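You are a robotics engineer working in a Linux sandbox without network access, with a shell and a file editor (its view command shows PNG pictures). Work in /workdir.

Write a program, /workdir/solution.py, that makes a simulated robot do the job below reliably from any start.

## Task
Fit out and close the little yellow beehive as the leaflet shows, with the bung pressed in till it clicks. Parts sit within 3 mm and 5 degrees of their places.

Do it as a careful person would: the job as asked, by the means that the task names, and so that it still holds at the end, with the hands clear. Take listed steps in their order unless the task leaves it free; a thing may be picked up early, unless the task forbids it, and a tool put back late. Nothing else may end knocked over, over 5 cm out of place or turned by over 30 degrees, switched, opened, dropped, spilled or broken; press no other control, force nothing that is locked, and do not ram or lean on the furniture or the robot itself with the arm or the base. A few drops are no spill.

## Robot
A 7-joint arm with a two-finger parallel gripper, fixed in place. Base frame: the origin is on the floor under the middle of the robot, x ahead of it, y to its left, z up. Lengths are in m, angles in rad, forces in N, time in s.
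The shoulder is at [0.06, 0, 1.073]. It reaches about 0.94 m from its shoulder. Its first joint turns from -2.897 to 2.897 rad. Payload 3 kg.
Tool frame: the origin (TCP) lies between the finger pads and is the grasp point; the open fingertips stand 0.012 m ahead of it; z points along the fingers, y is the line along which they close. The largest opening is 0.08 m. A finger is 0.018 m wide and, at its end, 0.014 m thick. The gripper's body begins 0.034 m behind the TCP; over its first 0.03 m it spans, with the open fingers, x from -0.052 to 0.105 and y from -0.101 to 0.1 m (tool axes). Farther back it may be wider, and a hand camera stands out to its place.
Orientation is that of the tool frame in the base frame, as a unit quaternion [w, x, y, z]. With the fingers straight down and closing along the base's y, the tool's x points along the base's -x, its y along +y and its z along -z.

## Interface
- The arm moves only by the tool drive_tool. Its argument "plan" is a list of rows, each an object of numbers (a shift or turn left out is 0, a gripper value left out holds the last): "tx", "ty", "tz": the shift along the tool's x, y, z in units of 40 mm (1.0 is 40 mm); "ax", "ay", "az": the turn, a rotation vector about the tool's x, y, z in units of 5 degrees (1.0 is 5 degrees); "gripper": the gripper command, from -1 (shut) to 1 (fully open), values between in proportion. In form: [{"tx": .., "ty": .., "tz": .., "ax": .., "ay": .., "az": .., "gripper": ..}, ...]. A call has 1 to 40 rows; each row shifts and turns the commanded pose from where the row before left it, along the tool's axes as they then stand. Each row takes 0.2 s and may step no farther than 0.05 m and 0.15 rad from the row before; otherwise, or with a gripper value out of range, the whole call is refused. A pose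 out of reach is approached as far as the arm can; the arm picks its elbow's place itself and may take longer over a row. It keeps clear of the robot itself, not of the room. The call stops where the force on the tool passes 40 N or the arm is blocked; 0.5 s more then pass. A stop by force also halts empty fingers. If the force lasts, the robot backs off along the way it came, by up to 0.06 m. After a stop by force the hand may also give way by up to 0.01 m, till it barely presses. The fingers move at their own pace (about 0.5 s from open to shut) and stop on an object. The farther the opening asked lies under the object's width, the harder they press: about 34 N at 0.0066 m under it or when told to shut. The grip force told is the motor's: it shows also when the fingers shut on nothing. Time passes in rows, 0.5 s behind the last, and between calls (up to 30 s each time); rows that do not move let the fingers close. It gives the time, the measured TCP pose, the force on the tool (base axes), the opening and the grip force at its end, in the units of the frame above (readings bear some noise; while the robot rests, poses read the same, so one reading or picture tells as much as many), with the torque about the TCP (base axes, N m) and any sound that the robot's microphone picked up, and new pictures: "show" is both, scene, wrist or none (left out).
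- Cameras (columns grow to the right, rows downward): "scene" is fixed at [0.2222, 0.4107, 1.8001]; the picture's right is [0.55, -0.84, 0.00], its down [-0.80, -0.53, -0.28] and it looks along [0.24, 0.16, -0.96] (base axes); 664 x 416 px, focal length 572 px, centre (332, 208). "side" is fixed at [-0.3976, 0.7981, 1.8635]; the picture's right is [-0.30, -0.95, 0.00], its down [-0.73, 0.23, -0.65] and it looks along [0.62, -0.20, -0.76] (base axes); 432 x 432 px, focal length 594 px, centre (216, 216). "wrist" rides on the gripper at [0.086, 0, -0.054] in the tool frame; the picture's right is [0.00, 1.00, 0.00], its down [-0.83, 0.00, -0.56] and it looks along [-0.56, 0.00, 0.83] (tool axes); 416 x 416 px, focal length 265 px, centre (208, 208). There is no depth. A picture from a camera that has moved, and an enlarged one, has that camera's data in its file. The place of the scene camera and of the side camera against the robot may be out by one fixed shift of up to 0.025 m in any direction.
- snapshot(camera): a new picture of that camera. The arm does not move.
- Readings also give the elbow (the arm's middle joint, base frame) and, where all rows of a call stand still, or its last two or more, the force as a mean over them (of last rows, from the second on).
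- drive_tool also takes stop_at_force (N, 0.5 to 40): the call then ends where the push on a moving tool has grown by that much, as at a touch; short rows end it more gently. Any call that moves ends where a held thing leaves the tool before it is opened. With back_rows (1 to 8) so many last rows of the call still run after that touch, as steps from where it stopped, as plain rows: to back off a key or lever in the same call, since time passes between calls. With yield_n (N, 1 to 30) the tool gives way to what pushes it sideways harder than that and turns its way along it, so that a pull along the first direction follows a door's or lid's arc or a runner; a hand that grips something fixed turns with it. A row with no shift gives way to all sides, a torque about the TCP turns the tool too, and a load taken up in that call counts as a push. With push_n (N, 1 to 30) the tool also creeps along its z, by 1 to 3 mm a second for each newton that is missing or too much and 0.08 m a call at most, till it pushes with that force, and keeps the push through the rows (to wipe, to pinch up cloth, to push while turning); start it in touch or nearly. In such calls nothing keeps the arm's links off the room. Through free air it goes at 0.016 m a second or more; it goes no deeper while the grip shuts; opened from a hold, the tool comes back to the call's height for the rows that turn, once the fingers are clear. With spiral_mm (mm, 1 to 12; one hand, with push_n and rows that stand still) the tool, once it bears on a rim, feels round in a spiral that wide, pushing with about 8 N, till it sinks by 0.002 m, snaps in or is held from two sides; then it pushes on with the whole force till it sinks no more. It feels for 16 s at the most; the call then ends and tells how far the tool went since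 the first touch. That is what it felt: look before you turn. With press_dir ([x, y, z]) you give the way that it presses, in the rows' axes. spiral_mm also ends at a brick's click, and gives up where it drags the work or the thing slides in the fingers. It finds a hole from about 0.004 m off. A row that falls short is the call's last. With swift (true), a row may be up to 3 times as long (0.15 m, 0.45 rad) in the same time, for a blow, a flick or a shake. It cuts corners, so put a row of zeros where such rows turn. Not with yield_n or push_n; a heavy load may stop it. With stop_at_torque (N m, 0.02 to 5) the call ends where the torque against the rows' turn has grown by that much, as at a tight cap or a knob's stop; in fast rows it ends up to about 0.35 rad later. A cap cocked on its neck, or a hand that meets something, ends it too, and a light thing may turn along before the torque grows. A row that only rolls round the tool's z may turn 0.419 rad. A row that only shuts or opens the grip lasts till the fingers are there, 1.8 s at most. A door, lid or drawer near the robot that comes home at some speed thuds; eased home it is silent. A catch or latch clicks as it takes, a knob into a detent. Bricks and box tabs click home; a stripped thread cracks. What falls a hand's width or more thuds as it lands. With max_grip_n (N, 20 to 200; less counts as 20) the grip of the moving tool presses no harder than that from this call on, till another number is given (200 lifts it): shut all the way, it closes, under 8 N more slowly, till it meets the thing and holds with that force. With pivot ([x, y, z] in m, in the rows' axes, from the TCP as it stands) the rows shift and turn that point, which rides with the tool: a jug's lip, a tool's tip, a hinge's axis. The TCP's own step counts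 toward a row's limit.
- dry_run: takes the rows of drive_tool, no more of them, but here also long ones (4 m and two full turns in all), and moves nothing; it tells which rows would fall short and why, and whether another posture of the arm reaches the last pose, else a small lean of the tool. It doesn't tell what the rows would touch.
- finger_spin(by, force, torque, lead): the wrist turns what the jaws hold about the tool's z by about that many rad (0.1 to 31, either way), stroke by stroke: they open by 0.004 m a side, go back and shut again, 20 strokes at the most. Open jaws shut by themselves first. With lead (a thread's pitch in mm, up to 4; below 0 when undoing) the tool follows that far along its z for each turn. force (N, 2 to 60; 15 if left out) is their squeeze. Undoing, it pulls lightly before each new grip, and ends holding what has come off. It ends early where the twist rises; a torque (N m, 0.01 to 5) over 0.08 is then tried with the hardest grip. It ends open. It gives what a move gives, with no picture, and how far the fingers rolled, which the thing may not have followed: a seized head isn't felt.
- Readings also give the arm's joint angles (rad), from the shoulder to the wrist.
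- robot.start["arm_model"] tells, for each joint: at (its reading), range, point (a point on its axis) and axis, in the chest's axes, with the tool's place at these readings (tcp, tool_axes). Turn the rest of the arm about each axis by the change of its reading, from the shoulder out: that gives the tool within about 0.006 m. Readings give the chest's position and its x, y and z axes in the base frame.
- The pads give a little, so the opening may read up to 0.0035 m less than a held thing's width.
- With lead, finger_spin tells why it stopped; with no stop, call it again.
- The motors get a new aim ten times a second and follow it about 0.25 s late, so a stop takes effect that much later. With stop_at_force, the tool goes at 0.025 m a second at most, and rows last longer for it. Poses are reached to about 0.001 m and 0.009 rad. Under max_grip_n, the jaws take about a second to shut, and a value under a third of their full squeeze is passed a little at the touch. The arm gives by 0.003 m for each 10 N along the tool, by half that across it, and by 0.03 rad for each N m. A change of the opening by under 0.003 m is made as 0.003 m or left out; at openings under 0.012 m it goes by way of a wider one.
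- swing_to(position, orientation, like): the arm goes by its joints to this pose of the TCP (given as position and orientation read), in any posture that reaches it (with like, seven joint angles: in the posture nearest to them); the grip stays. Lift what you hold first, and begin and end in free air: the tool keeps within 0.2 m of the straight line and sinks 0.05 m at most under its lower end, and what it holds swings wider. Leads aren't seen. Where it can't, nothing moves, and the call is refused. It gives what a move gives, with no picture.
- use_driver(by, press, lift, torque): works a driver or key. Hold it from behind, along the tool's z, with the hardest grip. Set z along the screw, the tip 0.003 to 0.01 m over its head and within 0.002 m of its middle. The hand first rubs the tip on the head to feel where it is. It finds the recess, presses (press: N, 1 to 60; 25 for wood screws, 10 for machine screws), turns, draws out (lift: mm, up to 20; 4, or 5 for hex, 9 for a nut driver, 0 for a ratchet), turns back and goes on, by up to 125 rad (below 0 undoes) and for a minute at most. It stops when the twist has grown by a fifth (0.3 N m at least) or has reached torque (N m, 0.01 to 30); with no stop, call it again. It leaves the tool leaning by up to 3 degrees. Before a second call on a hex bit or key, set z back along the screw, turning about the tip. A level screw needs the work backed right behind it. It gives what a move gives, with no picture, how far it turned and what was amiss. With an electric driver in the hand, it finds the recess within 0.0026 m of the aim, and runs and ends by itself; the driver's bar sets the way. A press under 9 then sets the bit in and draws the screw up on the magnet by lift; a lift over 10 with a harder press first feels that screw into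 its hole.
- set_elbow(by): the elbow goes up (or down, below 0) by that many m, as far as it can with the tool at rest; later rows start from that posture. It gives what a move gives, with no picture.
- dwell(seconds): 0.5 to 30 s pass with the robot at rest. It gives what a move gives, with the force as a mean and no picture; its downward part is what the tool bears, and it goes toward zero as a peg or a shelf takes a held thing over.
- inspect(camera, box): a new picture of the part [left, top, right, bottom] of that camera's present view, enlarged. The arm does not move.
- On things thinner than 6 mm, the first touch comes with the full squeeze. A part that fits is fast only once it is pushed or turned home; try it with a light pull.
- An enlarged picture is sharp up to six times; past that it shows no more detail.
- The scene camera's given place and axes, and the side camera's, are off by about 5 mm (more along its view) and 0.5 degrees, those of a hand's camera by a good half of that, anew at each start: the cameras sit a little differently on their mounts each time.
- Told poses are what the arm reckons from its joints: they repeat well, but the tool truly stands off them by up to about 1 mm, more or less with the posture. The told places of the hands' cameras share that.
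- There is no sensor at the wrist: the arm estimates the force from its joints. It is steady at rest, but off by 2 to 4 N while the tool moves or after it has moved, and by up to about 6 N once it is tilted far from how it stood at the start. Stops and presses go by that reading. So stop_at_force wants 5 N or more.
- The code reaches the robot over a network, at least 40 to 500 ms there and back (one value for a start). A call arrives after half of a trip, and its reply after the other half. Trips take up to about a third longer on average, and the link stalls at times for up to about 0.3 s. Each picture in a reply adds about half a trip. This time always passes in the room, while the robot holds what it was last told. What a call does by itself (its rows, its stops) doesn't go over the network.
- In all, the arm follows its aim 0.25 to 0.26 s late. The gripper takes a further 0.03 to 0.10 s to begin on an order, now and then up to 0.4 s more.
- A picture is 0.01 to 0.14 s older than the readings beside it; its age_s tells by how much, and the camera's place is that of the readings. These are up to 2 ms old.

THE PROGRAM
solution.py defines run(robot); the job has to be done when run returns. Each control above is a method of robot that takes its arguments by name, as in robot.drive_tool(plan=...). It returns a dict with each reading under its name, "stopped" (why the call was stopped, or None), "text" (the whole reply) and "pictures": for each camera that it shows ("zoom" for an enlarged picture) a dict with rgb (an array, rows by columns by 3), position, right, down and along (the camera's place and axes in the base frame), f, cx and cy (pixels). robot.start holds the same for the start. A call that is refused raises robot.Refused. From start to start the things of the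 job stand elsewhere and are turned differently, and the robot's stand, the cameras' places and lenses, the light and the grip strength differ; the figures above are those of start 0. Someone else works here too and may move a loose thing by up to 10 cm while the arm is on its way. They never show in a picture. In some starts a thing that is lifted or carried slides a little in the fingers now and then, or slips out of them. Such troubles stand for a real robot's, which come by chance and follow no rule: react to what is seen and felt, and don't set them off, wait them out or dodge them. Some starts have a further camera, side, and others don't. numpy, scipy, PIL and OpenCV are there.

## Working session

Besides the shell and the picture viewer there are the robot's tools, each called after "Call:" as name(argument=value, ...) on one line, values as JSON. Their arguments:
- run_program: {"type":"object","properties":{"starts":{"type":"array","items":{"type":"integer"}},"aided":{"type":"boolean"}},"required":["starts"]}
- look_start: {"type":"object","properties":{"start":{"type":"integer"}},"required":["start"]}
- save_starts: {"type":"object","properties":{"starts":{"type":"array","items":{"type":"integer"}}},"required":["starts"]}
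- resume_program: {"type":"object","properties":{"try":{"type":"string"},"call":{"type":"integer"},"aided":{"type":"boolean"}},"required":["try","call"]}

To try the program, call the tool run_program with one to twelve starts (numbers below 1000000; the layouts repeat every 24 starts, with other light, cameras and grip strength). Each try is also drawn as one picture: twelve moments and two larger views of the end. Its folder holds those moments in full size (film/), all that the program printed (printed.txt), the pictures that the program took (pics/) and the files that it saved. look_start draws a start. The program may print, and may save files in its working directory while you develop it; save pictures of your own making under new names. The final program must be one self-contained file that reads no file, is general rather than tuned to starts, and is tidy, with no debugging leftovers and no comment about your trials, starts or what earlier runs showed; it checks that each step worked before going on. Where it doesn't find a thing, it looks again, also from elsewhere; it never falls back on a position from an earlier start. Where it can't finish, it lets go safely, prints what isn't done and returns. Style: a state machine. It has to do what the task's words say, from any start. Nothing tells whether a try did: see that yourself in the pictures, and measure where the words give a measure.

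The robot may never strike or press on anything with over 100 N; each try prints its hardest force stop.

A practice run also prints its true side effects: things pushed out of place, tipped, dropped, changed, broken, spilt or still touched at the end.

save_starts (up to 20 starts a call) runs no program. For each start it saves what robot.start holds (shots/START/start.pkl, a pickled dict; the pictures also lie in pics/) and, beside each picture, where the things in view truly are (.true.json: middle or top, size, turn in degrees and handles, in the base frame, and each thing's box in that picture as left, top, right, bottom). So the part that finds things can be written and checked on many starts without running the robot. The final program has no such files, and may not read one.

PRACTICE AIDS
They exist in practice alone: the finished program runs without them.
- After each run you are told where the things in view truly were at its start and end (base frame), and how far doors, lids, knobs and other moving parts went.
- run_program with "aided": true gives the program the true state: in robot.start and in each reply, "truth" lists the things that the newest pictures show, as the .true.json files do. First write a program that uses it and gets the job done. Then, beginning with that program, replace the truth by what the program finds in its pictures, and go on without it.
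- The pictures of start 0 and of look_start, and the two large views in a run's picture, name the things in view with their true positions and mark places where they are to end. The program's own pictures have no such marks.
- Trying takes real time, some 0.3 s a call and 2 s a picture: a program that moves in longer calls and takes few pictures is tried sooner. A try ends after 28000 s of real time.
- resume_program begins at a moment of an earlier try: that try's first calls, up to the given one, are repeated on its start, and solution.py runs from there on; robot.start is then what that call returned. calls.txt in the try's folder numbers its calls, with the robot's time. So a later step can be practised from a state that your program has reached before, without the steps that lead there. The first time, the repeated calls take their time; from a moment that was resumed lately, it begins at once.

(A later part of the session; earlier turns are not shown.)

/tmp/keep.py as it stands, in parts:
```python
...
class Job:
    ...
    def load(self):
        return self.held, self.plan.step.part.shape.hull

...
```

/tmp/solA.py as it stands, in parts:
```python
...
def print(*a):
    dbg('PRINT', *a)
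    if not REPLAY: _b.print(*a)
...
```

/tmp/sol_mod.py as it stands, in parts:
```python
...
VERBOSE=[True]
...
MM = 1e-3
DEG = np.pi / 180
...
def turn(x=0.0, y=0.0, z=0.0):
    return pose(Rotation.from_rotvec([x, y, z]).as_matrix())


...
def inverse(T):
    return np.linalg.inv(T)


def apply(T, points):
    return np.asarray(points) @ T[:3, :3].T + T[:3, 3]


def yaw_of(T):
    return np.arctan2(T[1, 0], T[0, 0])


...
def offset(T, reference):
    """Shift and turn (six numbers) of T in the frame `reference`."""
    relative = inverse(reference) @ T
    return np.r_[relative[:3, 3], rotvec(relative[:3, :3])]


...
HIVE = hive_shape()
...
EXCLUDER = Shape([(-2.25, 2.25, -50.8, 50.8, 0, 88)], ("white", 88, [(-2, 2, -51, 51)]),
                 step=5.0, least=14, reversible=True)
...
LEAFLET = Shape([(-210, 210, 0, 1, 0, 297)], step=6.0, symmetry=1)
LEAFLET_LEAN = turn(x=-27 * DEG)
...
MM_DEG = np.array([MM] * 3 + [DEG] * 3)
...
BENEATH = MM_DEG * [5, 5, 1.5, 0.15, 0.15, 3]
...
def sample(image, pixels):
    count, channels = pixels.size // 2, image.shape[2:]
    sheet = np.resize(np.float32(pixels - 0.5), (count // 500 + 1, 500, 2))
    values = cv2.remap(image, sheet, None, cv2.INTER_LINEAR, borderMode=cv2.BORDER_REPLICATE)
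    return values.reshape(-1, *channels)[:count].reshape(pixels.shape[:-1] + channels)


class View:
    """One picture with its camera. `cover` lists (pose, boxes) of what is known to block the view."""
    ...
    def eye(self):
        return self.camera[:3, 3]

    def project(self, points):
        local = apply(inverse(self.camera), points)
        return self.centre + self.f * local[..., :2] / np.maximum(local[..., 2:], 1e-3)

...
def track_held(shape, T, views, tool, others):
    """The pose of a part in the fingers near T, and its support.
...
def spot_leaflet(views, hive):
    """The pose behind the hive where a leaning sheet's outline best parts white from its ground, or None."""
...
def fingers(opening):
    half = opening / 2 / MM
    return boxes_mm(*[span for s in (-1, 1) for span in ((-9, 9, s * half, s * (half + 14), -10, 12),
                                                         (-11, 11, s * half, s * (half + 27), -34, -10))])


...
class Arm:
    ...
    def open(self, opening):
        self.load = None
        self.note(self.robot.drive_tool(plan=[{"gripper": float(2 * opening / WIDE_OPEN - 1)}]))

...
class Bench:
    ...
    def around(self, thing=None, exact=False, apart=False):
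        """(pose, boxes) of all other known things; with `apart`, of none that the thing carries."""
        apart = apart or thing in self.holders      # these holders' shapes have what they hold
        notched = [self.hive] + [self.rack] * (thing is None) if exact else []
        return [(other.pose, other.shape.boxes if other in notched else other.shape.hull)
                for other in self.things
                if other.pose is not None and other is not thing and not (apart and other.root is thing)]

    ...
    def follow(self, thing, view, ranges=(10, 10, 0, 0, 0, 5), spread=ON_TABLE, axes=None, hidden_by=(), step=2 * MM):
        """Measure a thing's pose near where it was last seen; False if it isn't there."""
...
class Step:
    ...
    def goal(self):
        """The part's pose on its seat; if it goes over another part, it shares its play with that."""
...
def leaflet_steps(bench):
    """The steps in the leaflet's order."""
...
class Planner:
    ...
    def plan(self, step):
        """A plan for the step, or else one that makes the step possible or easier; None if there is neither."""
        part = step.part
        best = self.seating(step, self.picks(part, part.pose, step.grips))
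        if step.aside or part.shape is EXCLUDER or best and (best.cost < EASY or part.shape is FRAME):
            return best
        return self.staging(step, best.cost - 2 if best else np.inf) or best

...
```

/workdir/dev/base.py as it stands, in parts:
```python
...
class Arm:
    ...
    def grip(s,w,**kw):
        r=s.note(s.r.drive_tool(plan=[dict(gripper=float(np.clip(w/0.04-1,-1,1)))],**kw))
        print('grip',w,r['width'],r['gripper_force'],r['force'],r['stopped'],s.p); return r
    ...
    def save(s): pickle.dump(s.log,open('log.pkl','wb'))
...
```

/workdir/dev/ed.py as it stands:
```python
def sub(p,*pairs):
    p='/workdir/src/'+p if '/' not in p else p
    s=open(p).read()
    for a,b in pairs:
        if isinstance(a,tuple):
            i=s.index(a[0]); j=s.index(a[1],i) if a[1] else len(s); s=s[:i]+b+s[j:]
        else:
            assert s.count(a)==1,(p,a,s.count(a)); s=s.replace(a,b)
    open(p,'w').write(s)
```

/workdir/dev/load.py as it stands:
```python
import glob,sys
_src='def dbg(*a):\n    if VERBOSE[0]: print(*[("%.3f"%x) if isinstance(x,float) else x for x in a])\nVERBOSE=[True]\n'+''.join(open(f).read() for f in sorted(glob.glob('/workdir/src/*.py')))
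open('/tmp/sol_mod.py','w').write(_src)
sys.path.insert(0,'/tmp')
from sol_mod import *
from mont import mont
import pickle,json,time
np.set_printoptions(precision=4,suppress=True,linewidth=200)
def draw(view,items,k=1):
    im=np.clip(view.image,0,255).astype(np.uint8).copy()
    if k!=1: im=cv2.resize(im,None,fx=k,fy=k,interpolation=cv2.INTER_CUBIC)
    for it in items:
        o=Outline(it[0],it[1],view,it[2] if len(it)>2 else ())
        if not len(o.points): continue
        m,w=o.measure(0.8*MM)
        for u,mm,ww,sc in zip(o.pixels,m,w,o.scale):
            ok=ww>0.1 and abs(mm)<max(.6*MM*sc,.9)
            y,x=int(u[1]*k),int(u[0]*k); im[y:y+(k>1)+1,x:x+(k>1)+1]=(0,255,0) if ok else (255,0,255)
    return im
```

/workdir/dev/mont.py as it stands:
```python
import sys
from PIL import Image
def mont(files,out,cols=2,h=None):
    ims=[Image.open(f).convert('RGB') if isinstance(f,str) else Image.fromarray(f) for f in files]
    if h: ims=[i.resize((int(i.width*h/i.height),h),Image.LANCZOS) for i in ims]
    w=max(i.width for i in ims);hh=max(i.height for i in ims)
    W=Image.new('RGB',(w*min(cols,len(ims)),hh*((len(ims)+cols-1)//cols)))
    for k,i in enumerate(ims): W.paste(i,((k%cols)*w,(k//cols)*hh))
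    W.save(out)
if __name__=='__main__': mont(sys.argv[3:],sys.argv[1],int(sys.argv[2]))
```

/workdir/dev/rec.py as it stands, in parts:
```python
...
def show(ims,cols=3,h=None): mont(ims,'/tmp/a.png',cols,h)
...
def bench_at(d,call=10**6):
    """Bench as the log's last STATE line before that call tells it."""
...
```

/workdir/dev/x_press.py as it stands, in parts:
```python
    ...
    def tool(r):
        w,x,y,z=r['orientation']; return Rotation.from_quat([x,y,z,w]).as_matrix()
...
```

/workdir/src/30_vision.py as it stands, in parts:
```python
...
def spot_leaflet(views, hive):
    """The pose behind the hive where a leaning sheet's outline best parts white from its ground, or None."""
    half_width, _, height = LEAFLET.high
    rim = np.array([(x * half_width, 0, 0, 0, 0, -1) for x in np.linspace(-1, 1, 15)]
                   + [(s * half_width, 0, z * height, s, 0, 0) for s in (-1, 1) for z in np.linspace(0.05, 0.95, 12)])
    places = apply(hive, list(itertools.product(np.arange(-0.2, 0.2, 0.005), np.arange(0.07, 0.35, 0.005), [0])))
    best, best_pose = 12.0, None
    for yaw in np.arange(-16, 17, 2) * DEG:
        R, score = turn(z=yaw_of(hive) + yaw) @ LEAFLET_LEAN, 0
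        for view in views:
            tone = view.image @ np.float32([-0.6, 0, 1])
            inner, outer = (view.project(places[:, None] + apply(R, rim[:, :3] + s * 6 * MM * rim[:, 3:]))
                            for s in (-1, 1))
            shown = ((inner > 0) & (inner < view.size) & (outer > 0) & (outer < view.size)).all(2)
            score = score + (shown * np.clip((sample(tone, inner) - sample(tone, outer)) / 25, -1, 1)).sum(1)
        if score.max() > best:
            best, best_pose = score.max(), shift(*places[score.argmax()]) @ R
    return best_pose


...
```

```bash
cd /workdir/dev; cat > /tmp/t_leaf.py <<'E'
from load import *
D=pickle.load(open('/workdir/dev/leaf.pkl','rb'))
seen=set()
for e in sorted(D,key=lambda e:(e['s']%24,e['s'])):
    if e['s'] in seen: continue
    seen.add(e['s'])
    views=[View(p,e['mount'],[(t,fingers(0.082))]) for p,t in e['vs']]
    t0=time.time(); T=spot_leaflet(views,e['hive'])
    P=inverse(e['hive'])@T
    print(e['s']%24,e['d'],np.round(P[:2,3]/MM),round(yaw_of(P)/DEG), round(time.time()-t0,1))
E
PYTHONPATH=.:$PYTHONPATH python /tmp/t_leaf.py
```

```text
0 036_start48 [  0. 145.] 0 1.5
0 040_start96 [  0. 145.] 0 1.1
0 057_start120 [  0. 145.] 0 1.3
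1 035_start49 [110. 140.] 0 1.2
1 039_start73 [  0. 145.] 0 1.2
1 040_start97 [  5. 145.] 2 1.3
1 057_start121 [  5. 145.] 2 1.8
1 063_start145 [20. 90.] 0 1.3
2 033_start2 [  5. 140.] 0 1.9
2 036_start50 [  5. 140.] 0 1.1
2 040_start98 [  0. 145.] 0 1.1
2 057_start122 [  5. 140.] 0 1.1
3 036_start51 [ 85. 145.] 0 1.6
3 040_start99 [ 85. 145.] 0 1.2
3 057_start123 [ 85. 145.] 0 1.2
4 034_start4 [  0. 145.] 0 1.3
4 036_start52 [ 15. 145.] 0 1.1
4 040_start100 [ -5. 145.] -2 1.3
4 057_start124 [-10. 145.] -2 1.2
4 063_start148 [  0. 145.] 0 1.4
5 035_start53 [-45. 145.] 0 2.0
5 039_start77 [-45. 150.] 0 1.3
5 040_start101 [-45. 150.] 0 1.3
5 060_start125 [-45. 145.] 0 1.2
6 034_start6 [  0. 145.] 0 1.1
6 039_start78 [  0. 145.] 0 1.4
6 041_start102 [  0. 145.] 0 1.3
6 060_start126 [  0. 145.] 0 1.1
7 035_start55 [  0. 145.] 0 1.3
7 039_start79 [  0. 145.] 0 1.2
7 041_start103 [  0. 145.] 0 1.2
7 060_start127 [  0. 145.] 0 1.1
8 035_start56 [ -5. 140.] 0 1.3
8 039_start80 [  5. 140.] 0 1.2
8 041_start104 [  5. 140.] 0 1.3
8 060_start128 [  5. 140.] 0 1.2
9 035_start57 [  0. 140.] 0 1.4
9 039_start81 [  5. 140.] 0 1.3
9 041_start105 [  5. 140.] 0 1.2
9 060_start129 [  5. 140.] 0 1.3
10 034_start10 [ 55. 140.] 2 1.3
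10 039_start82 [ 55. 140.] 2 1.3
10 041_start106 [ 55. 140.] 2 1.3
10 060_start130 [ 55. 140.] 2 1.2
11 034_start11 [  0. 145.] 0 1.4
11 036_start59 [  0. 145.] 0 1.4
11 041_start107 [  0. 145.] 0 1.5
11 060_start131 [ -5. 145.] 0 1.2
12 034_start12 [ -5. 140.] 0 1.4
12 032_start36 [  5. 140.] 0 1.4
12 036_start60 [  5. 140.] 0 1.3
12 042_start108 [  5. 140.] 0 1.4
12 060_start132 [ -5. 140.] 0 1.6
13 032_start37 [  0. 145.] 0 1.9
13 036_start61 [  0. 145.] 0 1.3
13 042_start109 [  0. 145.] 0 1.4
13 061_start133 [  0. 145.] 0 1.6
14 032_start38 [  5. 145.] 0 1.3
14 036_start62 [  0. 145.] 0 1.4
14 042_start110 [  0. 145.] 0 1.3
14 061_start134 [  0. 145.] 0 1.7
15 032_start39 [-25. 145.] 0 1.4
15 039_start87 [-25. 140.] 0 1.3
15 042_start111 [-20. 145.] 0 2.2
15 061_start135 [-20. 140.] 0 1.6
16 051_start112 [-10. 145.] 0 1.3
16 061_start136 [-10. 145.] 0 1.3
17 051_start113 [  5. 140.] 0 1.4
17 057_start137 [  5. 140.] 0 1.5
18 051_start114 [ 15. 150.] 0 1.2
18 057_start138 [ 10. 150.] 0 1.3
19 051_start115 [ -5. 145.] 0 1.3
19 061_start139 [ -5. 145.] 0 1.5
20 053_start116 [-35. 145.] 0 1.2
20 061_start140 [-35. 145.] 0 1.3
21 053_start117 [  0. 145.] 0 1.2
21 061_start141 [  0. 145.] 0 1.4
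22 053_start118 [  5. 140.] 0 1.7
22 057_start142 [  5. 140.] 0 1.7
23 053_start119 [  5. 140.] 0 1.4
23 061_start143 [  5. 140.] 0 1.1
```

```bash
cd /workdir/dev; cat > /tmp/t_leaf2.py <<'E'
from load import *
D=pickle.load(open('/workdir/dev/leaf.pkl','rb'))
def scores(views,hive,mode):
    half_width, _, height = LEAFLET.high
    rim = np.array([(x * half_width, 0, 0, 0, 0, -1) for x in np.linspace(-1, 1, 15)]
                   + [(s * half_width, 0, z * height, s, 0, 0) for s in (-1, 1) for z in np.linspace(0.05, 0.95, 12)])
    g=np.array(list(itertools.product(np.arange(-0.2, 0.2, 0.005), np.arange(0.07, 0.35, 0.005), [0])))
    places = apply(hive, g); out=[]
    for yaw in np.arange(-16, 17, 2) * DEG:
        R, score = turn(z=yaw_of(hive) + yaw) @ LEAFLET_LEAN, 0
        for view in views:
            tone = view.image @ np.float32([-0.6, 0, 1])
            if mode==1: tone=np.maximum(tone,0)
            if mode==2: tone=np.maximum(view.image @ np.float32([-0.7, 0, 1]),0)
            if mode==3:
                r=view.image[...,2]/(view.image[...,0]+10); tone=np.float32(25*np.clip((r-0.65)/0.2,0,1))
            inner, outer = (view.project(places[:, None] + apply(R, rim[:, :3] + s * 6 * MM * rim[:, 3:]))
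                            for s in (-1, 1))
            shown = ((inner > 0) & (inner < view.size) & (outer > 0) & (outer < view.size)).all(2)
            score = score + (shown * np.clip((sample(tone, inner) - sample(tone, outer)) / 25, -1, 1)).sum(1)
        out.append(score)
    return g,np.array(out)
seen=set()
for e in sorted(D,key=lambda e:(e['s']%24,e['s'])):
    if e['s'] in seen or (e['s']%24 not in (1,4,10,14,18) and e['s']<125): continue
    seen.add(e['s'])
    views=[View(p,e['mount'],[(t,fingers(0.082))]) for p,t in e['vs']]
    line=''
    for mode in (0,1,2,3):
        g,S=scores(views,e['hive'],mode); s=S.max(0); k=s.argmax(); far=np.linalg.norm(g-g[k],axis=1)>0.035
        line+=' | %4d %4d %3d: %4.1f %4.1f'%(*g[k,:2]/MM,2*S[:,k].argmax()-16,s[k],s[far].max())
    print('%2d %-14s'%(e['s']%24,e['d']),line)
E
PYTHONPATH=.:$PYTHONPATH python /tmp/t_leaf2.py
```

```text
 1 035_start49     |  110  140   0: 39.1 38.4 |  110  140   0: 39.0 38.4 |    5  145   2: 36.0 30.2 |    0  145   0: 36.3 27.7
 1 039_start73     |    0  145   0: 40.1 37.5 |    0  145   0: 39.8 33.6 |    0  145   0: 37.0 30.6 |    0  145   0: 37.6 28.5
 1 040_start97     |    5  145   2: 39.1 35.3 |    5  145   2: 38.7 33.3 |    0  145   0: 34.2 31.3 |    0  145   0: 36.3 28.5
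 1 057_start121    |    5  145   2: 36.3 35.8 |    5  145   2: 36.1 33.6 |    5  145   2: 32.6 30.3 |    0  145   0: 33.9 27.3
 1 063_start145    |   20   90   0: 37.7 37.4 |   -9  145  -2: 35.1 33.5 |    0  145   0: 30.2 29.3 |    0  145   0: 34.4 26.0
 4 034_start4      |    0  145   0: 55.0 42.3 |    0  145   0: 55.0 42.1 |    0  145   0: 53.6 38.6 |    0  145   0: 47.4 30.0
 4 036_start52     |   15  145   0: 43.3 39.9 |   15  145   0: 43.1 39.5 |   15  145   0: 40.8 35.2 |    0  145   0: 39.5 27.7
 4 040_start100    |   -4  145  -2: 44.5 37.2 |    0  145   0: 42.1 35.2 |    0  145   0: 34.4 30.0 |    0  145   0: 31.8 25.5
 4 057_start124    |   -9  145  -2: 52.3 33.9 |    0  145   0: 49.3 32.6 |    0  145   0: 37.3 22.1 |    0  145   0: 36.7 21.0
 4 063_start148    |    0  145   0: 53.5 34.2 |    0  145   0: 53.4 34.0 |    0  145   0: 50.6 29.0 |    0  145   0: 47.9 28.2
 5 060_start125    |  -44  145   0: 44.7 31.0 |  -44  150   0: 44.2 31.0 |  -44  150   0: 40.5 29.0 |  -44  150   0: 31.8 21.9
 6 060_start126    |    0  145   0: 43.7 34.1 |    0  145   0: 43.7 33.7 |    0  145   0: 42.8 32.7 |    0  145   0: 41.3 29.3
 7 060_start127    |    0  145   0: 45.6 31.0 |    0  145   0: 45.6 31.2 |    0  145   0: 45.1 30.8 |    0  145   0: 46.2 29.1
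 8 060_start128    |    5  140   0: 41.9 31.3 |   -4  145   0: 40.3 31.3 |   -4  145   0: 38.0 30.3 |   -4  145   0: 32.3 24.4
 9 060_start129    |    5  140   0: 38.3 33.3 |    5  140   0: 38.1 33.4 |   -4  145   0: 34.3 30.5 |    0  140   0: 34.9 25.3
10 034_start10     |   55  140   2: 48.5 33.9 |   55  140   2: 46.0 30.3 |   55  140   2: 40.5 25.5 |   55  140   2: 32.5 18.4
10 039_start82     |   55  140   2: 51.7 33.0 |   55  140   2: 49.2 27.0 |   55  140   2: 42.4 22.0 |   55  140   2: 34.1 17.1
10 041_start106    |   55  140   2: 47.7 34.9 |   55  140   2: 47.5 33.8 |   55  140   2: 44.3 30.9 |   55  140   2: 39.0 25.8
10 060_start130    |   55  140   2: 51.0 36.2 |   55  140   2: 50.8 35.1 |   55  140   2: 46.8 28.9 |   55  140   2: 41.1 24.1
11 060_start131    |   -4  145   0: 40.6 30.7 |   -4  145   0: 40.6 31.1 |   -4  145   0: 41.4 30.7 |    0  145   0: 39.3 25.7
12 060_start132    |   -4  140   0: 41.7 32.4 |   -4  140   0: 41.2 32.7 |    0  145   0: 39.7 31.7 |    0  145   0: 37.8 26.2
13 061_start133    |    0  145   0: 46.7 34.1 |    0  145   0: 46.7 33.4 |    0  145   0: 45.8 32.3 |    0  145   0: 42.4 29.7
14 032_start38     |    5  145   0: 44.3 39.1 |    5  145   0: 41.9 38.0 |    0  145   0: 35.0 32.3 |    0  145   0: 34.6 23.6
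14 036_start62     |    0  145   0: 47.6 39.6 |    0  145   0: 46.2 37.3 |    0  145   0: 42.0 34.1 |    0  145   0: 41.2 28.6
14 042_start110    |    0  145   0: 50.6 35.7 |    0  145   0: 49.2 33.0 |    0  145   0: 44.3 27.6 |    0  145   0: 42.4 26.5
14 061_start134    |    0  145   0: 46.0 37.9 |    0  145   0: 44.8 36.8 |    0  145   0: 40.2 33.9 |    0  145   0: 39.5 28.0
15 061_start135    |  -19  140   0: 45.4 31.1 |  -24  145   0: 44.4 30.9 |  -24  145   0: 40.9 29.1 |  -24  145   0: 32.6 22.5
16 061_start136    |   -9  145   0: 42.9 33.2 |   -9  145   0: 42.9 33.0 |   -9  145   0: 42.1 31.9 |   -9  145   0: 38.2 28.1
17 057_start137    |    5  140   0: 41.4 32.9 |    5  140   0: 38.0 31.8 |    0  145   0: 34.7 30.9 |    0  145   0: 29.2 23.8
18 051_start114    |   15  150   0: 53.9 36.1 |   15  150   0: 53.9 36.4 |   15  150   0: 50.4 31.6 |   10  150   0: 41.3 27.5
18 057_start138    |   10  150   0: 51.9 32.6 |   10  150   0: 50.8 31.0 |   10  150   0: 45.7 28.2 |   10  150   0: 43.6 28.0
19 061_start139    |   -4  145   0: 45.9 32.9 |   -4  145   0: 45.7 32.4 |   -4  145   0: 42.6 31.8 |    0  145   0: 39.6 26.6
20 061_start140    |  -34  145   0: 49.1 32.6 |  -34  145   0: 49.0 32.3 |  -34  145   0: 47.5 30.6 |  -34  145   0: 43.1 28.7
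21 061_start141    |    0  145   0: 39.1 31.8 |    0  145   0: 39.1 31.8 |    0  145   0: 37.2 30.8 |    0  145   0: 37.5 26.5
22 057_start142    |    5  140   0: 41.9 32.0 |    0  145   0: 41.4 31.6 |    0  145   0: 39.4 30.9 |    0  145   0: 37.7 29.3
23 061_start143    |    5  140   0: 42.4 32.7 |    5  140   0: 41.7 32.6 |    0  145   0: 40.9 31.4 |    0  145   0: 40.9 28.2
```

```bash
cd /workdir/dev; cat > /tmp/t_leaf3.py <<'E'
from load import *
D=pickle.load(open('/workdir/dev/leaf.pkl','rb'))
def scores(views,hive,mode):
    half_width, _, height = LEAFLET.high
    rim = np.array([(x * half_width, 0, 0, 0, 0, -1) for x in np.linspace(-1, 1, 15)]
                   + [(s * half_width, 0, z * height, s, 0, 0) for s in (-1, 1) for z in np.linspace(0.05, 0.95, 12)])
    g=np.array(list(itertools.product(np.arange(-0.2, 0.2, 0.005), np.arange(0.07, 0.35, 0.005), [0])))
    places = apply(hive, g); out=[]
    rs=[view.image[...,2]/(view.image[...,0]+10) for view in views]
    lo,hi=np.percentile(rs,(30,90))
    a,b=[(0.65,0.85),(lo+0.4*(hi-lo),lo+0.75*(hi-lo)),(0.65*hi,0.85*hi)][mode]
    tones=[np.float32(np.clip((r-a)/(b-a),0,1)) for r in rs]
    for yaw in np.arange(-16, 17, 2) * DEG:
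        R, score = turn(z=yaw_of(hive) + yaw) @ LEAFLET_LEAN, 0
        for view,tone in zip(views,tones):
            inner, outer = (view.project(places[:, None] + apply(R, rim[:, :3] + s * 6 * MM * rim[:, 3:]))
                            for s in (-1, 1))
            shown = ((inner > 0) & (inner < view.size) & (outer > 0) & (outer < view.size)).all(2)
            score = score + (shown * (sample(tone, inner) - sample(tone, outer))).sum(1)
        out.append(score)
    return g,np.array(out),lo,hi
seen=set()
for e in sorted(D,key=lambda e:(e['s']%24,e['s'])):
    if e['s'] in seen: continue
    seen.add(e['s'])
    views=[View(p,e['mount'],[(t,fingers(0.082))]) for p,t in e['vs']]
    line=''
    for mode in (1,2):
        g,S,lo,hi=scores(views,e['hive'],mode); s=S.max(0); k=s.argmax(); far=np.linalg.norm(g-g[k],axis=1)>0.035
        line+=' | %4.0f %4.0f %3d: %4.1f %4.1f'%(*g[k,:2]/MM,2*S[:,k].argmax()-16,s[k],s[k]-s[far].max())
    print('%2d %-14s'%(e['s']%24,e['d']),line,'%.2f %.2f'%(lo,hi))
E
PYTHONPATH=.:$PYTHONPATH python /tmp/t_leaf3.py > /tmp/o.txt; awk '{print}' /tmp/o.txt | sort -k8 -n | head -14; echo; sort -k14 -n /tmp/o.txt | head -8; echo;  sort -k13 -n /tmp/o.txt | head -4; sort -k16 -n /tmp/o.txt | sed -n '1p;$p'; awk '{print $1,$10,$11,$12}' /tmp/o.txt | sort -n | uniq -c | awk '{printf "%s; ",$0}' | tr -s ' '
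```

```text
 1 057_start121    |    0  145   0: 34.1  6.3 |    0  145   0: 35.2  7.0 0.48 0.96
 1 040_start97     |    0  145   0: 37.0  7.7 |    0  145   0: 38.2  8.6 0.47 0.96
 1 035_start49     |    0  145   0: 36.0  8.2 |    0  140   0: 37.4  9.2 0.51 0.96
 1 039_start73     |    0  145   0: 37.5  8.7 |    0  145   0: 38.1  9.9 0.49 0.94
 1 063_start145    |    0  145   0: 36.7  8.7 |    0  145   0: 37.1  9.5 0.48 0.93
17 057_start137    |    0  145   0: 36.1  8.8 |    0  140   0: 37.7 10.0 0.43 0.86
 9 039_start81     |    0  145   0: 36.4  9.0 |    0  145   0: 35.3  9.1 0.46 0.95
 9 041_start105    |    0  145   0: 34.6  9.0 |    0  140   0: 36.4  9.2 0.42 0.86
22 053_start118    |    0  140   0: 35.6  9.0 |    0  140   0: 37.7  9.7 0.49 0.97
 4 040_start100    |    0  145   0: 39.8  9.1 |    0  145   0: 40.9 10.6 0.45 0.88
22 057_start142    |    0  145   0: 37.6  9.2 |    0  140   0: 37.5  9.5 0.45 0.91
 9 035_start57     |    0  145   0: 37.0  9.3 |    0  145   0: 36.3  9.6 0.48 0.96
 9 060_start129    |    0  140   0: 34.6  9.4 |    0  140   0: 37.3 10.1 0.48 0.96
 4 036_start52     |    0  145   0: 38.6  9.9 |    0  145   0: 39.7 11.4 0.55 1.05

 1 057_start121    |    0  145   0: 34.1  6.3 |    0  145   0: 35.2  7.0 0.48 0.96
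 1 040_start97     |    0  145   0: 37.0  7.7 |    0  145   0: 38.2  8.6 0.47 0.96
17 051_start113    |    0  145   0: 38.6 10.4 |    0  140   0: 38.0  8.7 0.52 1.00
 9 039_start81     |    0  145   0: 36.4  9.0 |    0  145   0: 35.3  9.1 0.46 0.95
 1 035_start49     |    0  145   0: 36.0  8.2 |    0  140   0: 37.4  9.2 0.51 0.96
 9 041_start105    |    0  145   0: 34.6  9.0 |    0  140   0: 36.4  9.2 0.42 0.86
 1 063_start145    |    0  145   0: 36.7  8.7 |    0  145   0: 37.1  9.5 0.48 0.93
22 057_start142    |    0  145   0: 37.6  9.2 |    0  140   0: 37.5  9.5 0.45 0.91

 1 057_start121    |    0  145   0: 34.1  6.3 |    0  145   0: 35.2  7.0 0.48 0.96
 9 039_start81     |    0  145   0: 36.4  9.0 |    0  145   0: 35.3  9.1 0.46 0.95
 9 035_start57     |    0  145   0: 37.0  9.3 |    0  145   0: 36.3  9.6 0.48 0.96
 9 041_start105    |    0  145   0: 34.6  9.0 |    0  140   0: 36.4  9.2 0.42 0.86
 0 040_start96     |    0  145   0: 43.5 13.3 |    0  145   0: 42.8 13.3 0.35 0.75
 8 041_start104    |    0  145   0: 38.5 11.2 |    0  145   0: 37.4 12.1 0.52 1.08
 3 0 0 145 0:; 1 1 0 140 0:; 4 1 0 145 0:; 4 2 0 145 0:; 3 3 85 145 0:; 5 4 0 145 0:; 3 5 -45 145 0:; 1 5 -45 150 0:; 4 6 0 145 0:; 2 7 0 140 0:; 2 7 0 145 0:; 1 8 0 140 0:; 3 8 0 145 0:; 2 9 0 140 0:; 2 9 0 145 0:; 4 10 55 140 2:; 1 11 0 140 0:; 3 11 0 145 0:; 2 12 0 140 0:; 3 12 0 145 0:; 2 13 0 140 0:; 2 13 0 145 0:; 4 14 0 145 0:; 4 15 -20 145 0:; 1 16 -15 145 -2:; 1 16 -15 145 0:; 2 17 0 140 0:; 1 18 10 150 0:; 1 18 15 145 0:; 2 19 0 145 0:; 1 20 -30 145 2:; 1 20 -35 145 0:; 2 21 0 145 0:; 2 22 0 140 0:; 2 23 0 145 0:; 
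```

```bash
cd /workdir; cp -r src src_bak10; cd dev; python - <<'E'
from ed import sub
sub('30_vision.py',
('''    best, best_pose = 12.0, None
    for yaw in np.arange(-16, 17, 2) * DEG:
        R, score = turn(z=yaw_of(hive) + yaw) @ LEAFLET_LEAN, 0
        for view in views:
            tone = view.image @ np.float32([-0.6, 0, 1])
''','''    blueness = np.array([view.image[..., 2] / (view.image[..., 0] + 10) for view in views])
    whiteness = np.float32(np.interp(blueness / np.percentile(blueness, 90), (0.65, 0.85), (0, 1)))
    best, best_pose = 12.0, None
    for yaw in np.arange(-16, 17, 2) * DEG:
        R, score = turn(z=yaw_of(hive) + yaw) @ LEAFLET_LEAN, 0
        for view, tone in zip(views, whiteness):
'''),
('''(shown * np.clip((sample(tone, inner) - sample(tone, outer)) / 25, -1, 1)).sum(1)''','''(shown * (sample(tone, inner) - sample(tone, outer))).sum(1)'''))
E
PYTHONPATH=.:$PYTHONPATH python /tmp/t_leaf.py | awk '{printf "%s %s %s %s %s; ",$1,$3,$4,$5,$6}' | cut -c1-1500
cd ..; python - <<'E'
from PIL import Image,ImageDraw
import glob,os
fs=sorted(glob.glob('runs/062_start145/pics/*.png'))
fs=[f for f in fs if int(os.path.basename(f)[:3])>=57][:20]
im=Image.new('RGB',(300*5,1200))
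for i,f in enumerate(fs):
    t=Image.open(f).convert('RGB').resize((300,300)); ImageDraw.Draw(t).text((3,3),os.path.basename(f),fill=(0,255,0)); im.paste(t,(300*(i%5),300*(i//5)))
im.save('/tmp/a.png')
E
awk '{printf "%s:%s%s ",$1,$2,substr($4,1,1)}' runs/062_start145/calls.txt; ls runs/062_start145/pics/*.png | xargs -n1 basename | tr '\n' ' '
```

```text
0 [ 0. 145.] 0; 0 [ 0. 145.] 0; 0 [ 0. 145.] 0; 1 [ 0. 140.] 0; 1 [ 0. 145.] 0; 1 [ 0. 145.] 0; 1 [ 0. 145.] 0; 1 [ 0. 145.] 0; 2 [ 0. 145.] 0; 2 [ 0. 145.] 0; 2 [ 0. 145.] 0; 2 [ 0. 145.] 0; 3 [ 85. 145.] 0; 3 [ 85. 145.] 0; 3 [ 85. 145.] 0; 4 [ 0. 145.] 0; 4 [ 0. 145.] 0; 4 [ 0. 145.] 0; 4 [ 0. 145.] 0; 4 [ 0. 145.] 0; 5 [-45. 150.] 0 1.6; 5 [-45. 145.] 0 1.3; 5 [-45. 145.] 0 2.2; 5 [-45. 145.] 0 2.3; 6 [ 0. 145.] 0; 6 [ 0. 145.] 0; 6 [ 0. 145.] 0; 6 [ 0. 145.] 0; 7 [ 0. 140.] 0; 7 [ 0. 140.] 0; 7 [ 0. 145.] 0; 7 [ 0. 145.] 0; 8 [ 0. 145.] 0; 8 [ 0. 140.] 0; 8 [ 0. 145.] 0; 8 [ 0. 145.] 0; 9 [ 0. 145.] 0; 9 [ 0. 145.] 0; 9 [ 0. 140.] 0; 9 [ 0. 140.] 0; 10 [ 55. 140.] 2; 10 [ 55. 140.] 2; 10 [ 55. 140.] 2; 10 [ 55. 140.] 2; 11 [ 0. 145.] 0; 11 [ 0. 145.] 0; 11 [ -0. 140.] 0; 11 [ 0. 145.] 0; 12 [ 0. 140.] 0; 12 [ 0. 145.] 0; 12 [ 0. 145.] 0; 12 [ 0. 145.] 0; 12 [ 0. 140.] 0; 13 [ 0. 145.] 0; 13 [ 0. 140.] 0; 13 [ 0. 145.] 0; 13 [ 0. 140.] 0; 14 [ 0. 145.] 0; 14 [ 0. 145.] 0; 14 [ 0. 145.] 0; 14 [ 0. 145.] 0; 15 [-20. 145.] 0 1.3; 15 [-20. 145.] 0 1.1; 15 [-20. 145.] 0 1.3; 15 [-20. 145.] 0 1.3; 16 [-15. 145.] 0 1.2; 16 [-15. 145.] -2 1.5; 17 [ 0. 140.] 0; 17 [ 0. 140.] 0; 18 [ 15. 145.] 0; 18 [ 10. 150.] 0; 19 [ 0. 145.] 0; 19 [ 0. 145.] 0; 20 [-35. 145.] 0 1.3; 20 [-30. 145.] 2 1.4; 21 [ 0. 145.] 0; 21 [ 0. 145.] 0; 22 [ 0. 140.] 0; 22 [ 0. 140.] 0; 23 [ 0. 145.] 0; 23 [ 0. 145.] 0; 
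1:0.5s 2:8.1d 3:12.6d 4:12.6s 5:19.1d 6:19.1i 7:25.5d 8:25.6i 9:31.5d 10:31.6i 11:38.8d 12:38.9i 13:41.1d 14:43.4d 15:43.6s 16:48.2d 17:48.3s 18:56.3d 19:56.4s 20:75.5d 21:76.7d 22:76.8s 23:82.5d 24:82.6s 25:93.1d 26:95.3d 27:95.4s 28:100.4d 29:100.5s 30:106.7d 31:106.8s 32:108.2d 33:110.5d 34:110.7s 35:114.2d 36:114.3s 37:117.5d 38:118.3d 39:118.5s 40:119.9d 41:120.0i 42:123.0d 43:123.1i 44:124.2d 45:126.6d 46:127.4d 47:128.2d 48:129.1d 49:129.9d 50:130.8d 51:131.6d 52:132.4d 53:133.2d 54:134.4d 55:135.8d 56:137.4d 57:142.2d 58:143.0d 59:144.5d 60:144.6s 61:144.8i 62:146.9d 63:148.3d 64:148.4s 65:148.6i 66:150.7d 67:151.5d 68:151.6s 69:151.8i 70:153.7d 71:154.9d 72:155.7d 73:156.5d 74:157.3d 75:158.1d 76:158.9d 77:160.6d 78:160.7s 79:160.8i 80:162.9d 81:163.7d 82:164.6d 83:164.7s 84:164.8i 85:166.6d 86:167.7d 87:168.5d 88:169.3d 89:170.1d 90:170.9d 91:171.7d 92:172.5d 93:174.1d 94:174.2s 95:174.4i 96:176.4d 97:177.2d 98:178.0d 99:178.1s 100:178.3i 101:180.3d 102:181.3d 103:182.2d 104:183.0d 105:183.8d 106:184.6d 107:185.4d 108:186.2d 109:187.1d 110:188.5d 111:188.6s 112:188.8i 113:190.6d 114:191.4d 115:192.2d 116:192.3s 117:192.5i 118:194.3d 119:195.3d 120:196.1d 121:196.9d 122:197.7d 123:198.5d 124:199.3d 125:200.2d 126:201.0d 127:201.8d 128:203.6d 129:203.7s 130:203.9i 131:205.8d 132:207.4d 133:208.2d 134:209.0d 135:209.1s 136:209.3i 137:211.3d 138:216.1d 139:217.1d 140:217.2s 141:217.4i 142:219.1d 143:220.3d 144:221.1d 145:222.0d 146:222.8d 147:223.6d 148:224.4d 149:233.0d 150:235.2d 151:236.2d 152:238.8d 153:240.0d 154:242.2d 155:245.7d 156:245.8s 157:249.3d 158:249.4s 159:252.0d 160:253.2d 161:253.3s 162:254.7d 163:254.8i 164:257.9d 165:258.0i 166:259.0d 167:261.5d 168:262.3d 169:263.2d 170:264.0d 171:264.8d 172:266.0d 173:267.7d 174:269.7d 175:278.3d 176:283.1d 177:284.4s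 178:285.2d 179:286.2d 180:286.3s 181:286.5i 182:288.6d 183:288.7s 184:288.9i 185:290.6d 186:292.0d 187:292.1s 188:292.3i 189:294.1d 190:295.2d 191:296.4d 192:297.2d 193:298.0d 194:298.8d 195:299.6d 196:303.0d 197:304.5d 198:304.6s 199:304.8i 200:306.4d 201:308.0d 202:308.8d 203:309.6d 204:309.8s 205:309.9i 206:311.7d 207:311.8s 208:312.0i 209:313.3d 210:314.6d 211:315.4d 212:316.2d 213:317.0d 214:317.8d 215:319.9d 216:320.0s 217:320.2i 218:321.1d 219:322.7d 220:323.5d 221:324.3d 222:324.4s 223:324.6i 224:326.4d 225:327.4d 226:328.2d 227:329.0d 228:329.8d 229:330.6d 230:331.4d 231:332.3d 232:333.1d 233:333.9d 234:336.1d 235:336.2s 236:336.3i 237:337.4d 238:339.0d 239:339.9d 240:340.7d 241:340.8s 242:341.0i 243:342.5d 244:342.6s 245:342.8i 246:344.3d 247:345.1d 248:345.2s 249:345.4i 250:346.7d 251:347.9d 252:348.8d 253:349.6d 254:350.4d 255:351.2d 256:352.1d 257:352.9d 258:353.7d 259:356.1d 260:356.1s 261:356.3i 262:357.6d 263:359.2d 264:360.1d 265:360.9d 266:361.0s 267:361.1i 268:362.9d 269:363.0s 270:363.2i 271:364.4d 272:365.6d 273:366.5d 274:367.3d 275:368.1d 276:368.9d 277:370.1d 278:370.2s 279:370.4i 280:372.1d 281:372.9d 282:373.8d 283:373.9s 284:374.0i 285:376.0d 286:384.6d 287:386.4d 288:388.2d 289:390.2d 290:393.9d 291:395.1d 292:395.2s 293:399.7d 294:400.5d 295:400.6s 296:415.5d 297:415.6i 298:421.0d 299:421.1i 300:429.8d 301:429.9i 302:463.9d 303:465.1s 304:465.3i 305:470.9d 306:471.0i 307:476.6d 308:476.7i 309:510.8d 310:510.9i 311:517.9d 312:518.0i 313:524.2d 314:525.3s 315:525.4i 316:557.9d 317:566.7d 318:572.9d 319:573.8d 320:574.0s 321:578.4d 322:579.2d 323:579.3s 324:593.5d 325:593.6i 326:599.0d 327:599.1i 328:607.7d 329:608.7s 330:608.8i 331:643.9d 332:644.0i 333:651.0d 334:651.1i 335:659.9d 336:662.3d 337:663.7s 338:663.8i 339:699.5d 340:699.6i 341:705.2d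 342:705.3i 343:710.8d 344:710.9i 345:740.8d 346:746.3d 347:747.1d 348:747.2s 349:751.8d 350:752.5d 351:752.6s 352:767.4d 353:767.5i 354:772.8d 355:772.9i 356:781.6d 357:781.7i 358:816.5d 359:816.7i 360:823.7d 361:823.8i 362:832.6d 363:834.2d 364:834.3i 365:870.8d 366:870.9i 367:876.9d 368:877.0i 369:885.9d 370:887.4d 371:887.5i 372:917.1d 000_scene.png 000_side.png 000_wrist.png 001_scene.png 005_wrist.png 008_zoom.png 011_zoom.png 014_zoom.png 017_zoom.png 020_wrist.png 023_wrist.png 026_wrist.png 030_wrist.png 033_wrist.png 037_wrist.png 040_wrist.png 043_wrist.png 046_wrist.png 049_wrist.png 052_wrist.png 054_zoom.png 057_zoom.png 076_wrist.png 077_zoom.png 081_wrist.png 082_zoom.png 085_wrist.png 086_zoom.png 096_wrist.png 097_zoom.png 102_wrist.png 103_zoom.png 114_wrist.png 115_zoom.png 119_wrist.png 120_zoom.png 132_wrist.png 133_zoom.png 138_wrist.png 139_zoom.png 152_wrist.png 153_zoom.png 158_wrist.png 159_zoom.png 164_wrist.png 165_zoom.png 182_wrist.png 184_wrist.png 187_wrist.png 189_zoom.png 191_zoom.png 208_wrist.png 209_zoom.png 211_wrist.png 212_zoom.png 215_wrist.png 216_zoom.png 227_wrist.png 228_zoom.png 234_wrist.png 235_zoom.png 237_wrist.png 238_zoom.png 246_wrist.png 247_zoom.png 252_wrist.png 253_zoom.png 266_wrist.png 267_zoom.png 272_wrist.png 273_zoom.png 275_wrist.png 276_zoom.png 280_wrist.png 281_zoom.png 292_wrist.png 293_zoom.png 298_wrist.png 299_zoom.png 302_wrist.png 303_zoom.png 311_wrist.png 312_zoom.png 316_wrist.png 317_zoom.png 326_wrist.png 329_wrist.png 332_zoom.png 334_zoom.png 336_zoom.png 340_zoom.png 342_zoom.png 344_zoom.png 347_zoom.png 349_zoom.png 352_zoom.png 358_wrist.png 361_wrist.png 364_zoom.png 366_zoom.png 369_zoom.png 372_zoom.png 374_zoom.png 378_zoom.png 381_zoom.png 383_zoom.png 385_zoom.png 390_wrist.png 393_wrist.png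 395_zoom.png 397_zoom.png 400_zoom.png 402_zoom.png 405_zoom.png 408_zoom.png 411_zoom.png 413_zoom.png 416_zoom.png 
```

View /tmp/a.png

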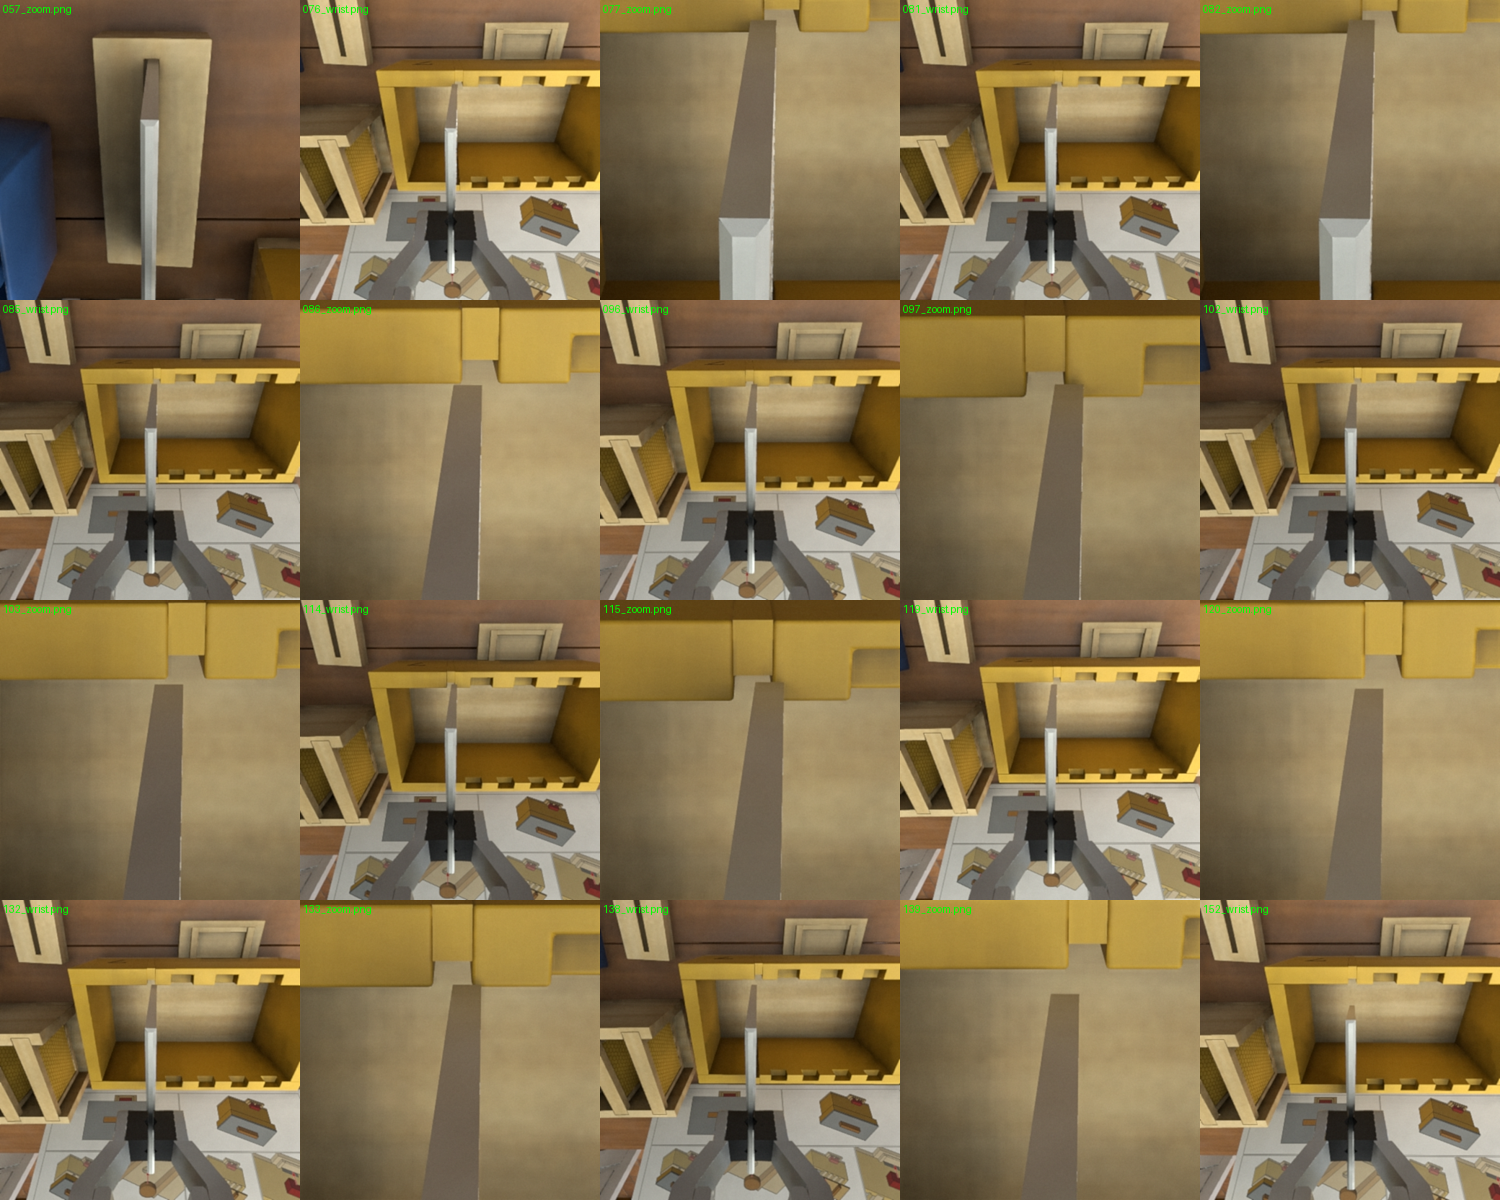

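```bash
cd /workdir; sed -n 286,316p src/70_machine.py; cat runs/062_start145/pics/076_wrist.json; cd dev; cat > pngrun.py <<'E'
from rec import *
from PIL import Image
def pic(d,n):
    f=glob.glob('/workdir/runs/%s/pics/%03d_*.png'%(d,n))[0]; j=json.load(open(f[:-3]+'json'))
    j['rgb']=np.asarray(Image.open(f).convert('RGB')); return j
E
```

```text
        return self.from_seat()[2]

    def carry(self):
        """Take the part to its first halt; a frame goes along the middle of the frame holder and of the hive."""
        arm, bench, step = self.arm, self.bench, self.plan.step
        there, stops = raised(self.over_seat(step.halts[0]), 8 * MM), []
        if (np.linalg.norm(self.from_seat()[:2]) < 8 and self.height() < step.halts[0][2]
                and angle_between(there, arm.aim) < 8 * DEG):
            return State.INSERT
        if self.part.shape is FRAME and {self.origin.base, step.base} == {bench.rack, bench.hive}:
            for holder, tool, other in ((self.origin.base, arm.aim, there), (step.base, there, arm.aim)):
                here, far = (offset(T, holder.pose)[0] for T in (tool, other))
                stops.append(shift(*holder.pose[:3, 0] * (np.sign(far) * holder.shape.high[0] - here)) @ tool)
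        bench.travel(*stops, there, load=(self.held, self.part.shape.hull))
        return State.INSERT

    def sight_held(self):
        """Measure how the part sits in the fingers; gives the wide one of the views taken for that."""
        arm, shape = self.arm, self.part.shape
        corners = shape.corners(self.held, 5 * MM)
        near_end = apply(arm.tool, corners[corners[:, 0] > corners[:, 0].max() - 0.06])
        views = [arm.look()] + ([arm.look(near_end)] if shape.radius < 0.1 else [])
        T, backing = track_held(shape, arm.tool @ self.held, views, arm.tool, self.bench.around(exact=True))
        dbg('HELD1' if strayed(shape, T, arm.tool @ self.held) > 2 * MM else 'held', backing, np.round(offset(inverse(arm.tool) @ T @ self.plan.grip.tool, np.eye(4)) / MM_DEG, 1))
        if shape is ROOF:       # it shows little more than its rounded handle, which tells only of a clear slide
            slide = (T - arm.tool @ self.held)[2, 3]
            T = raised(arm.tool @ self.held, slide if abs(slide) > 3.5 * MM else 0)
        self.tracked = backing > 0.45
        if self.tracked:
            self.held = inverse(arm.tool) @ T
        return views[0]
{"position": [0.5191, 0.5236, 0.9988], "right": [0.7067, -0.7075, 0.0004], "down": [-0.6125, -0.6114, 0.5011], "along": [-0.3543, -0.3543, -0.8654], "f": 265.1, "cx": 208.0, "cy": 208.0, "age_s": 0.046}
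```

```bash
cd /workdir/dev; cat > /tmp/x.py <<'E'
from pngrun import *
b=bench_at('063_start145',36); arm=b.arm; VERBOSE[0]=True
steps=leaflet_steps(b); pl=Planner(b,steps); plan=pl.plan(steps[0]); held=inverse(plan.grip.tool)
ims=[]
for n in (76,81,85,96,102,114,119,132,138,152):
    p=pic('062_start145',n); tool=View(p).told@inverse(arm.lens_place)
    cover=[(tool, fingers(0.0042 + 2 * MM) + [[-1.5 * MM], [1.5 * MM]] * np.array([1, 0, 1]))]
    views=[View(pic('062_start145',k),arm.mount,cover) for k in (n,n+1)]
    T,back=track_held(EXCLUDER,tool@held,views,tool,b.around(b.excluder,exact=True))
    print(n,round(back,3),np.round(offset(inverse(tool) @ T @ plan.grip.tool, np.eye(4)) / MM_DEG, 1),'from seat',np.round(offset(T,steps[0].goal@plan.place)/MM_DEG,1))
    if back>.45: held=inverse(tool)@T
    if n in (76,81,85,102,119,138): b.follow(b.hive,views[0],(8,8,0,0,0,3),BENEATH,hidden_by=[(T,EXCLUDER.hull)])
    if n in (76,85,96): ims+=[draw(v,[(EXCLUDER,T),(HIVE,b.hive.pose)]) for v in views]
show([ims[k] for k in (0,2,4,1,3,5)],3,520)
E
PYTHONPATH=.:$PYTHONPATH python /tmp/x.py
```

```text
76 0.522 [-0.2 -0.  14.3 -0.1 -2.1 -0. ] from seat [-6.6 -2.2 94.  -2.  -0.  -0.3]
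follow hive body 0.969 [ 0.1 -0.  -0.  -0.  -0.1  0. ] seen 0.805
81 0.529 [-0.3 -0.  14.4 -0.2 -2.2 -0.1] from seat [-6.  -2.1 93.9 -2.1 -0.2 -0.3]
follow hive body 0.969 [-0.1 -0.   0.  -0.  -0.  -0. ] seen 0.808
85 0.471 [ 1.5 -0.1 16.7 -0.2 -2.2 -0.1] from seat [ -5.5   0.2 105.4  -2.2  -0.2  -0.2]
follow hive body 0.974 [ 0.2 -0.2 -0.3 -0.  -0.  -0. ] seen 0.848
96 0.462 [ 2.6 -0.1 17.7 -0.2 -2.  -0.1] from seat [ 1.   0.9 90.9 -2.  -0.2 -0.2]
102 0.444 [ 1.5 -0.  18.1 -0.2 -2.1 -0.1] from seat [ -6.   -0.4 104.1  -2.   -0.3  -0.2]
follow hive body 0.965 [-0.  -0.   0.3 -0.  -0.  -0. ] seen 0.839
114 0.427 [ 2.6 -0.1 17.7 -0.  -2.  -0.1] from seat [-0.3  2.  90.8 -2.  -0.1 -0.1]
119 0.481 [ 2.4 -0.1 17.8 -0.2 -2.2 -0.1] from seat [ -5.1  -0.7 103.3  -2.2  -0.3  -0.2]
follow hive body 0.965 [-0.2  0.4 -0.1  0.  -0.   0. ] seen 0.839
132 0.602 [ 0.6 -0.  15.9 -0.4  1.  -0.1] from seat [-0.2  1.9 92.2  0.9  0.1 -0.2]
138 0.526 [ 0.7  0.  15.8 -0.5  1.  -0.1] from seat [-5.9 -0.5 99.8  1.  -0.  -0.2]
follow hive body 0.957 [ 0.1 -0.3 -0.  -0.  -0.  -0. ] seen 0.815
152 0.511 [ 0.3  0.  20.6 -0.4  1.  -0.1] from seat [-0.5 -0.4 79.9  0.9  0.  -0.1]
```

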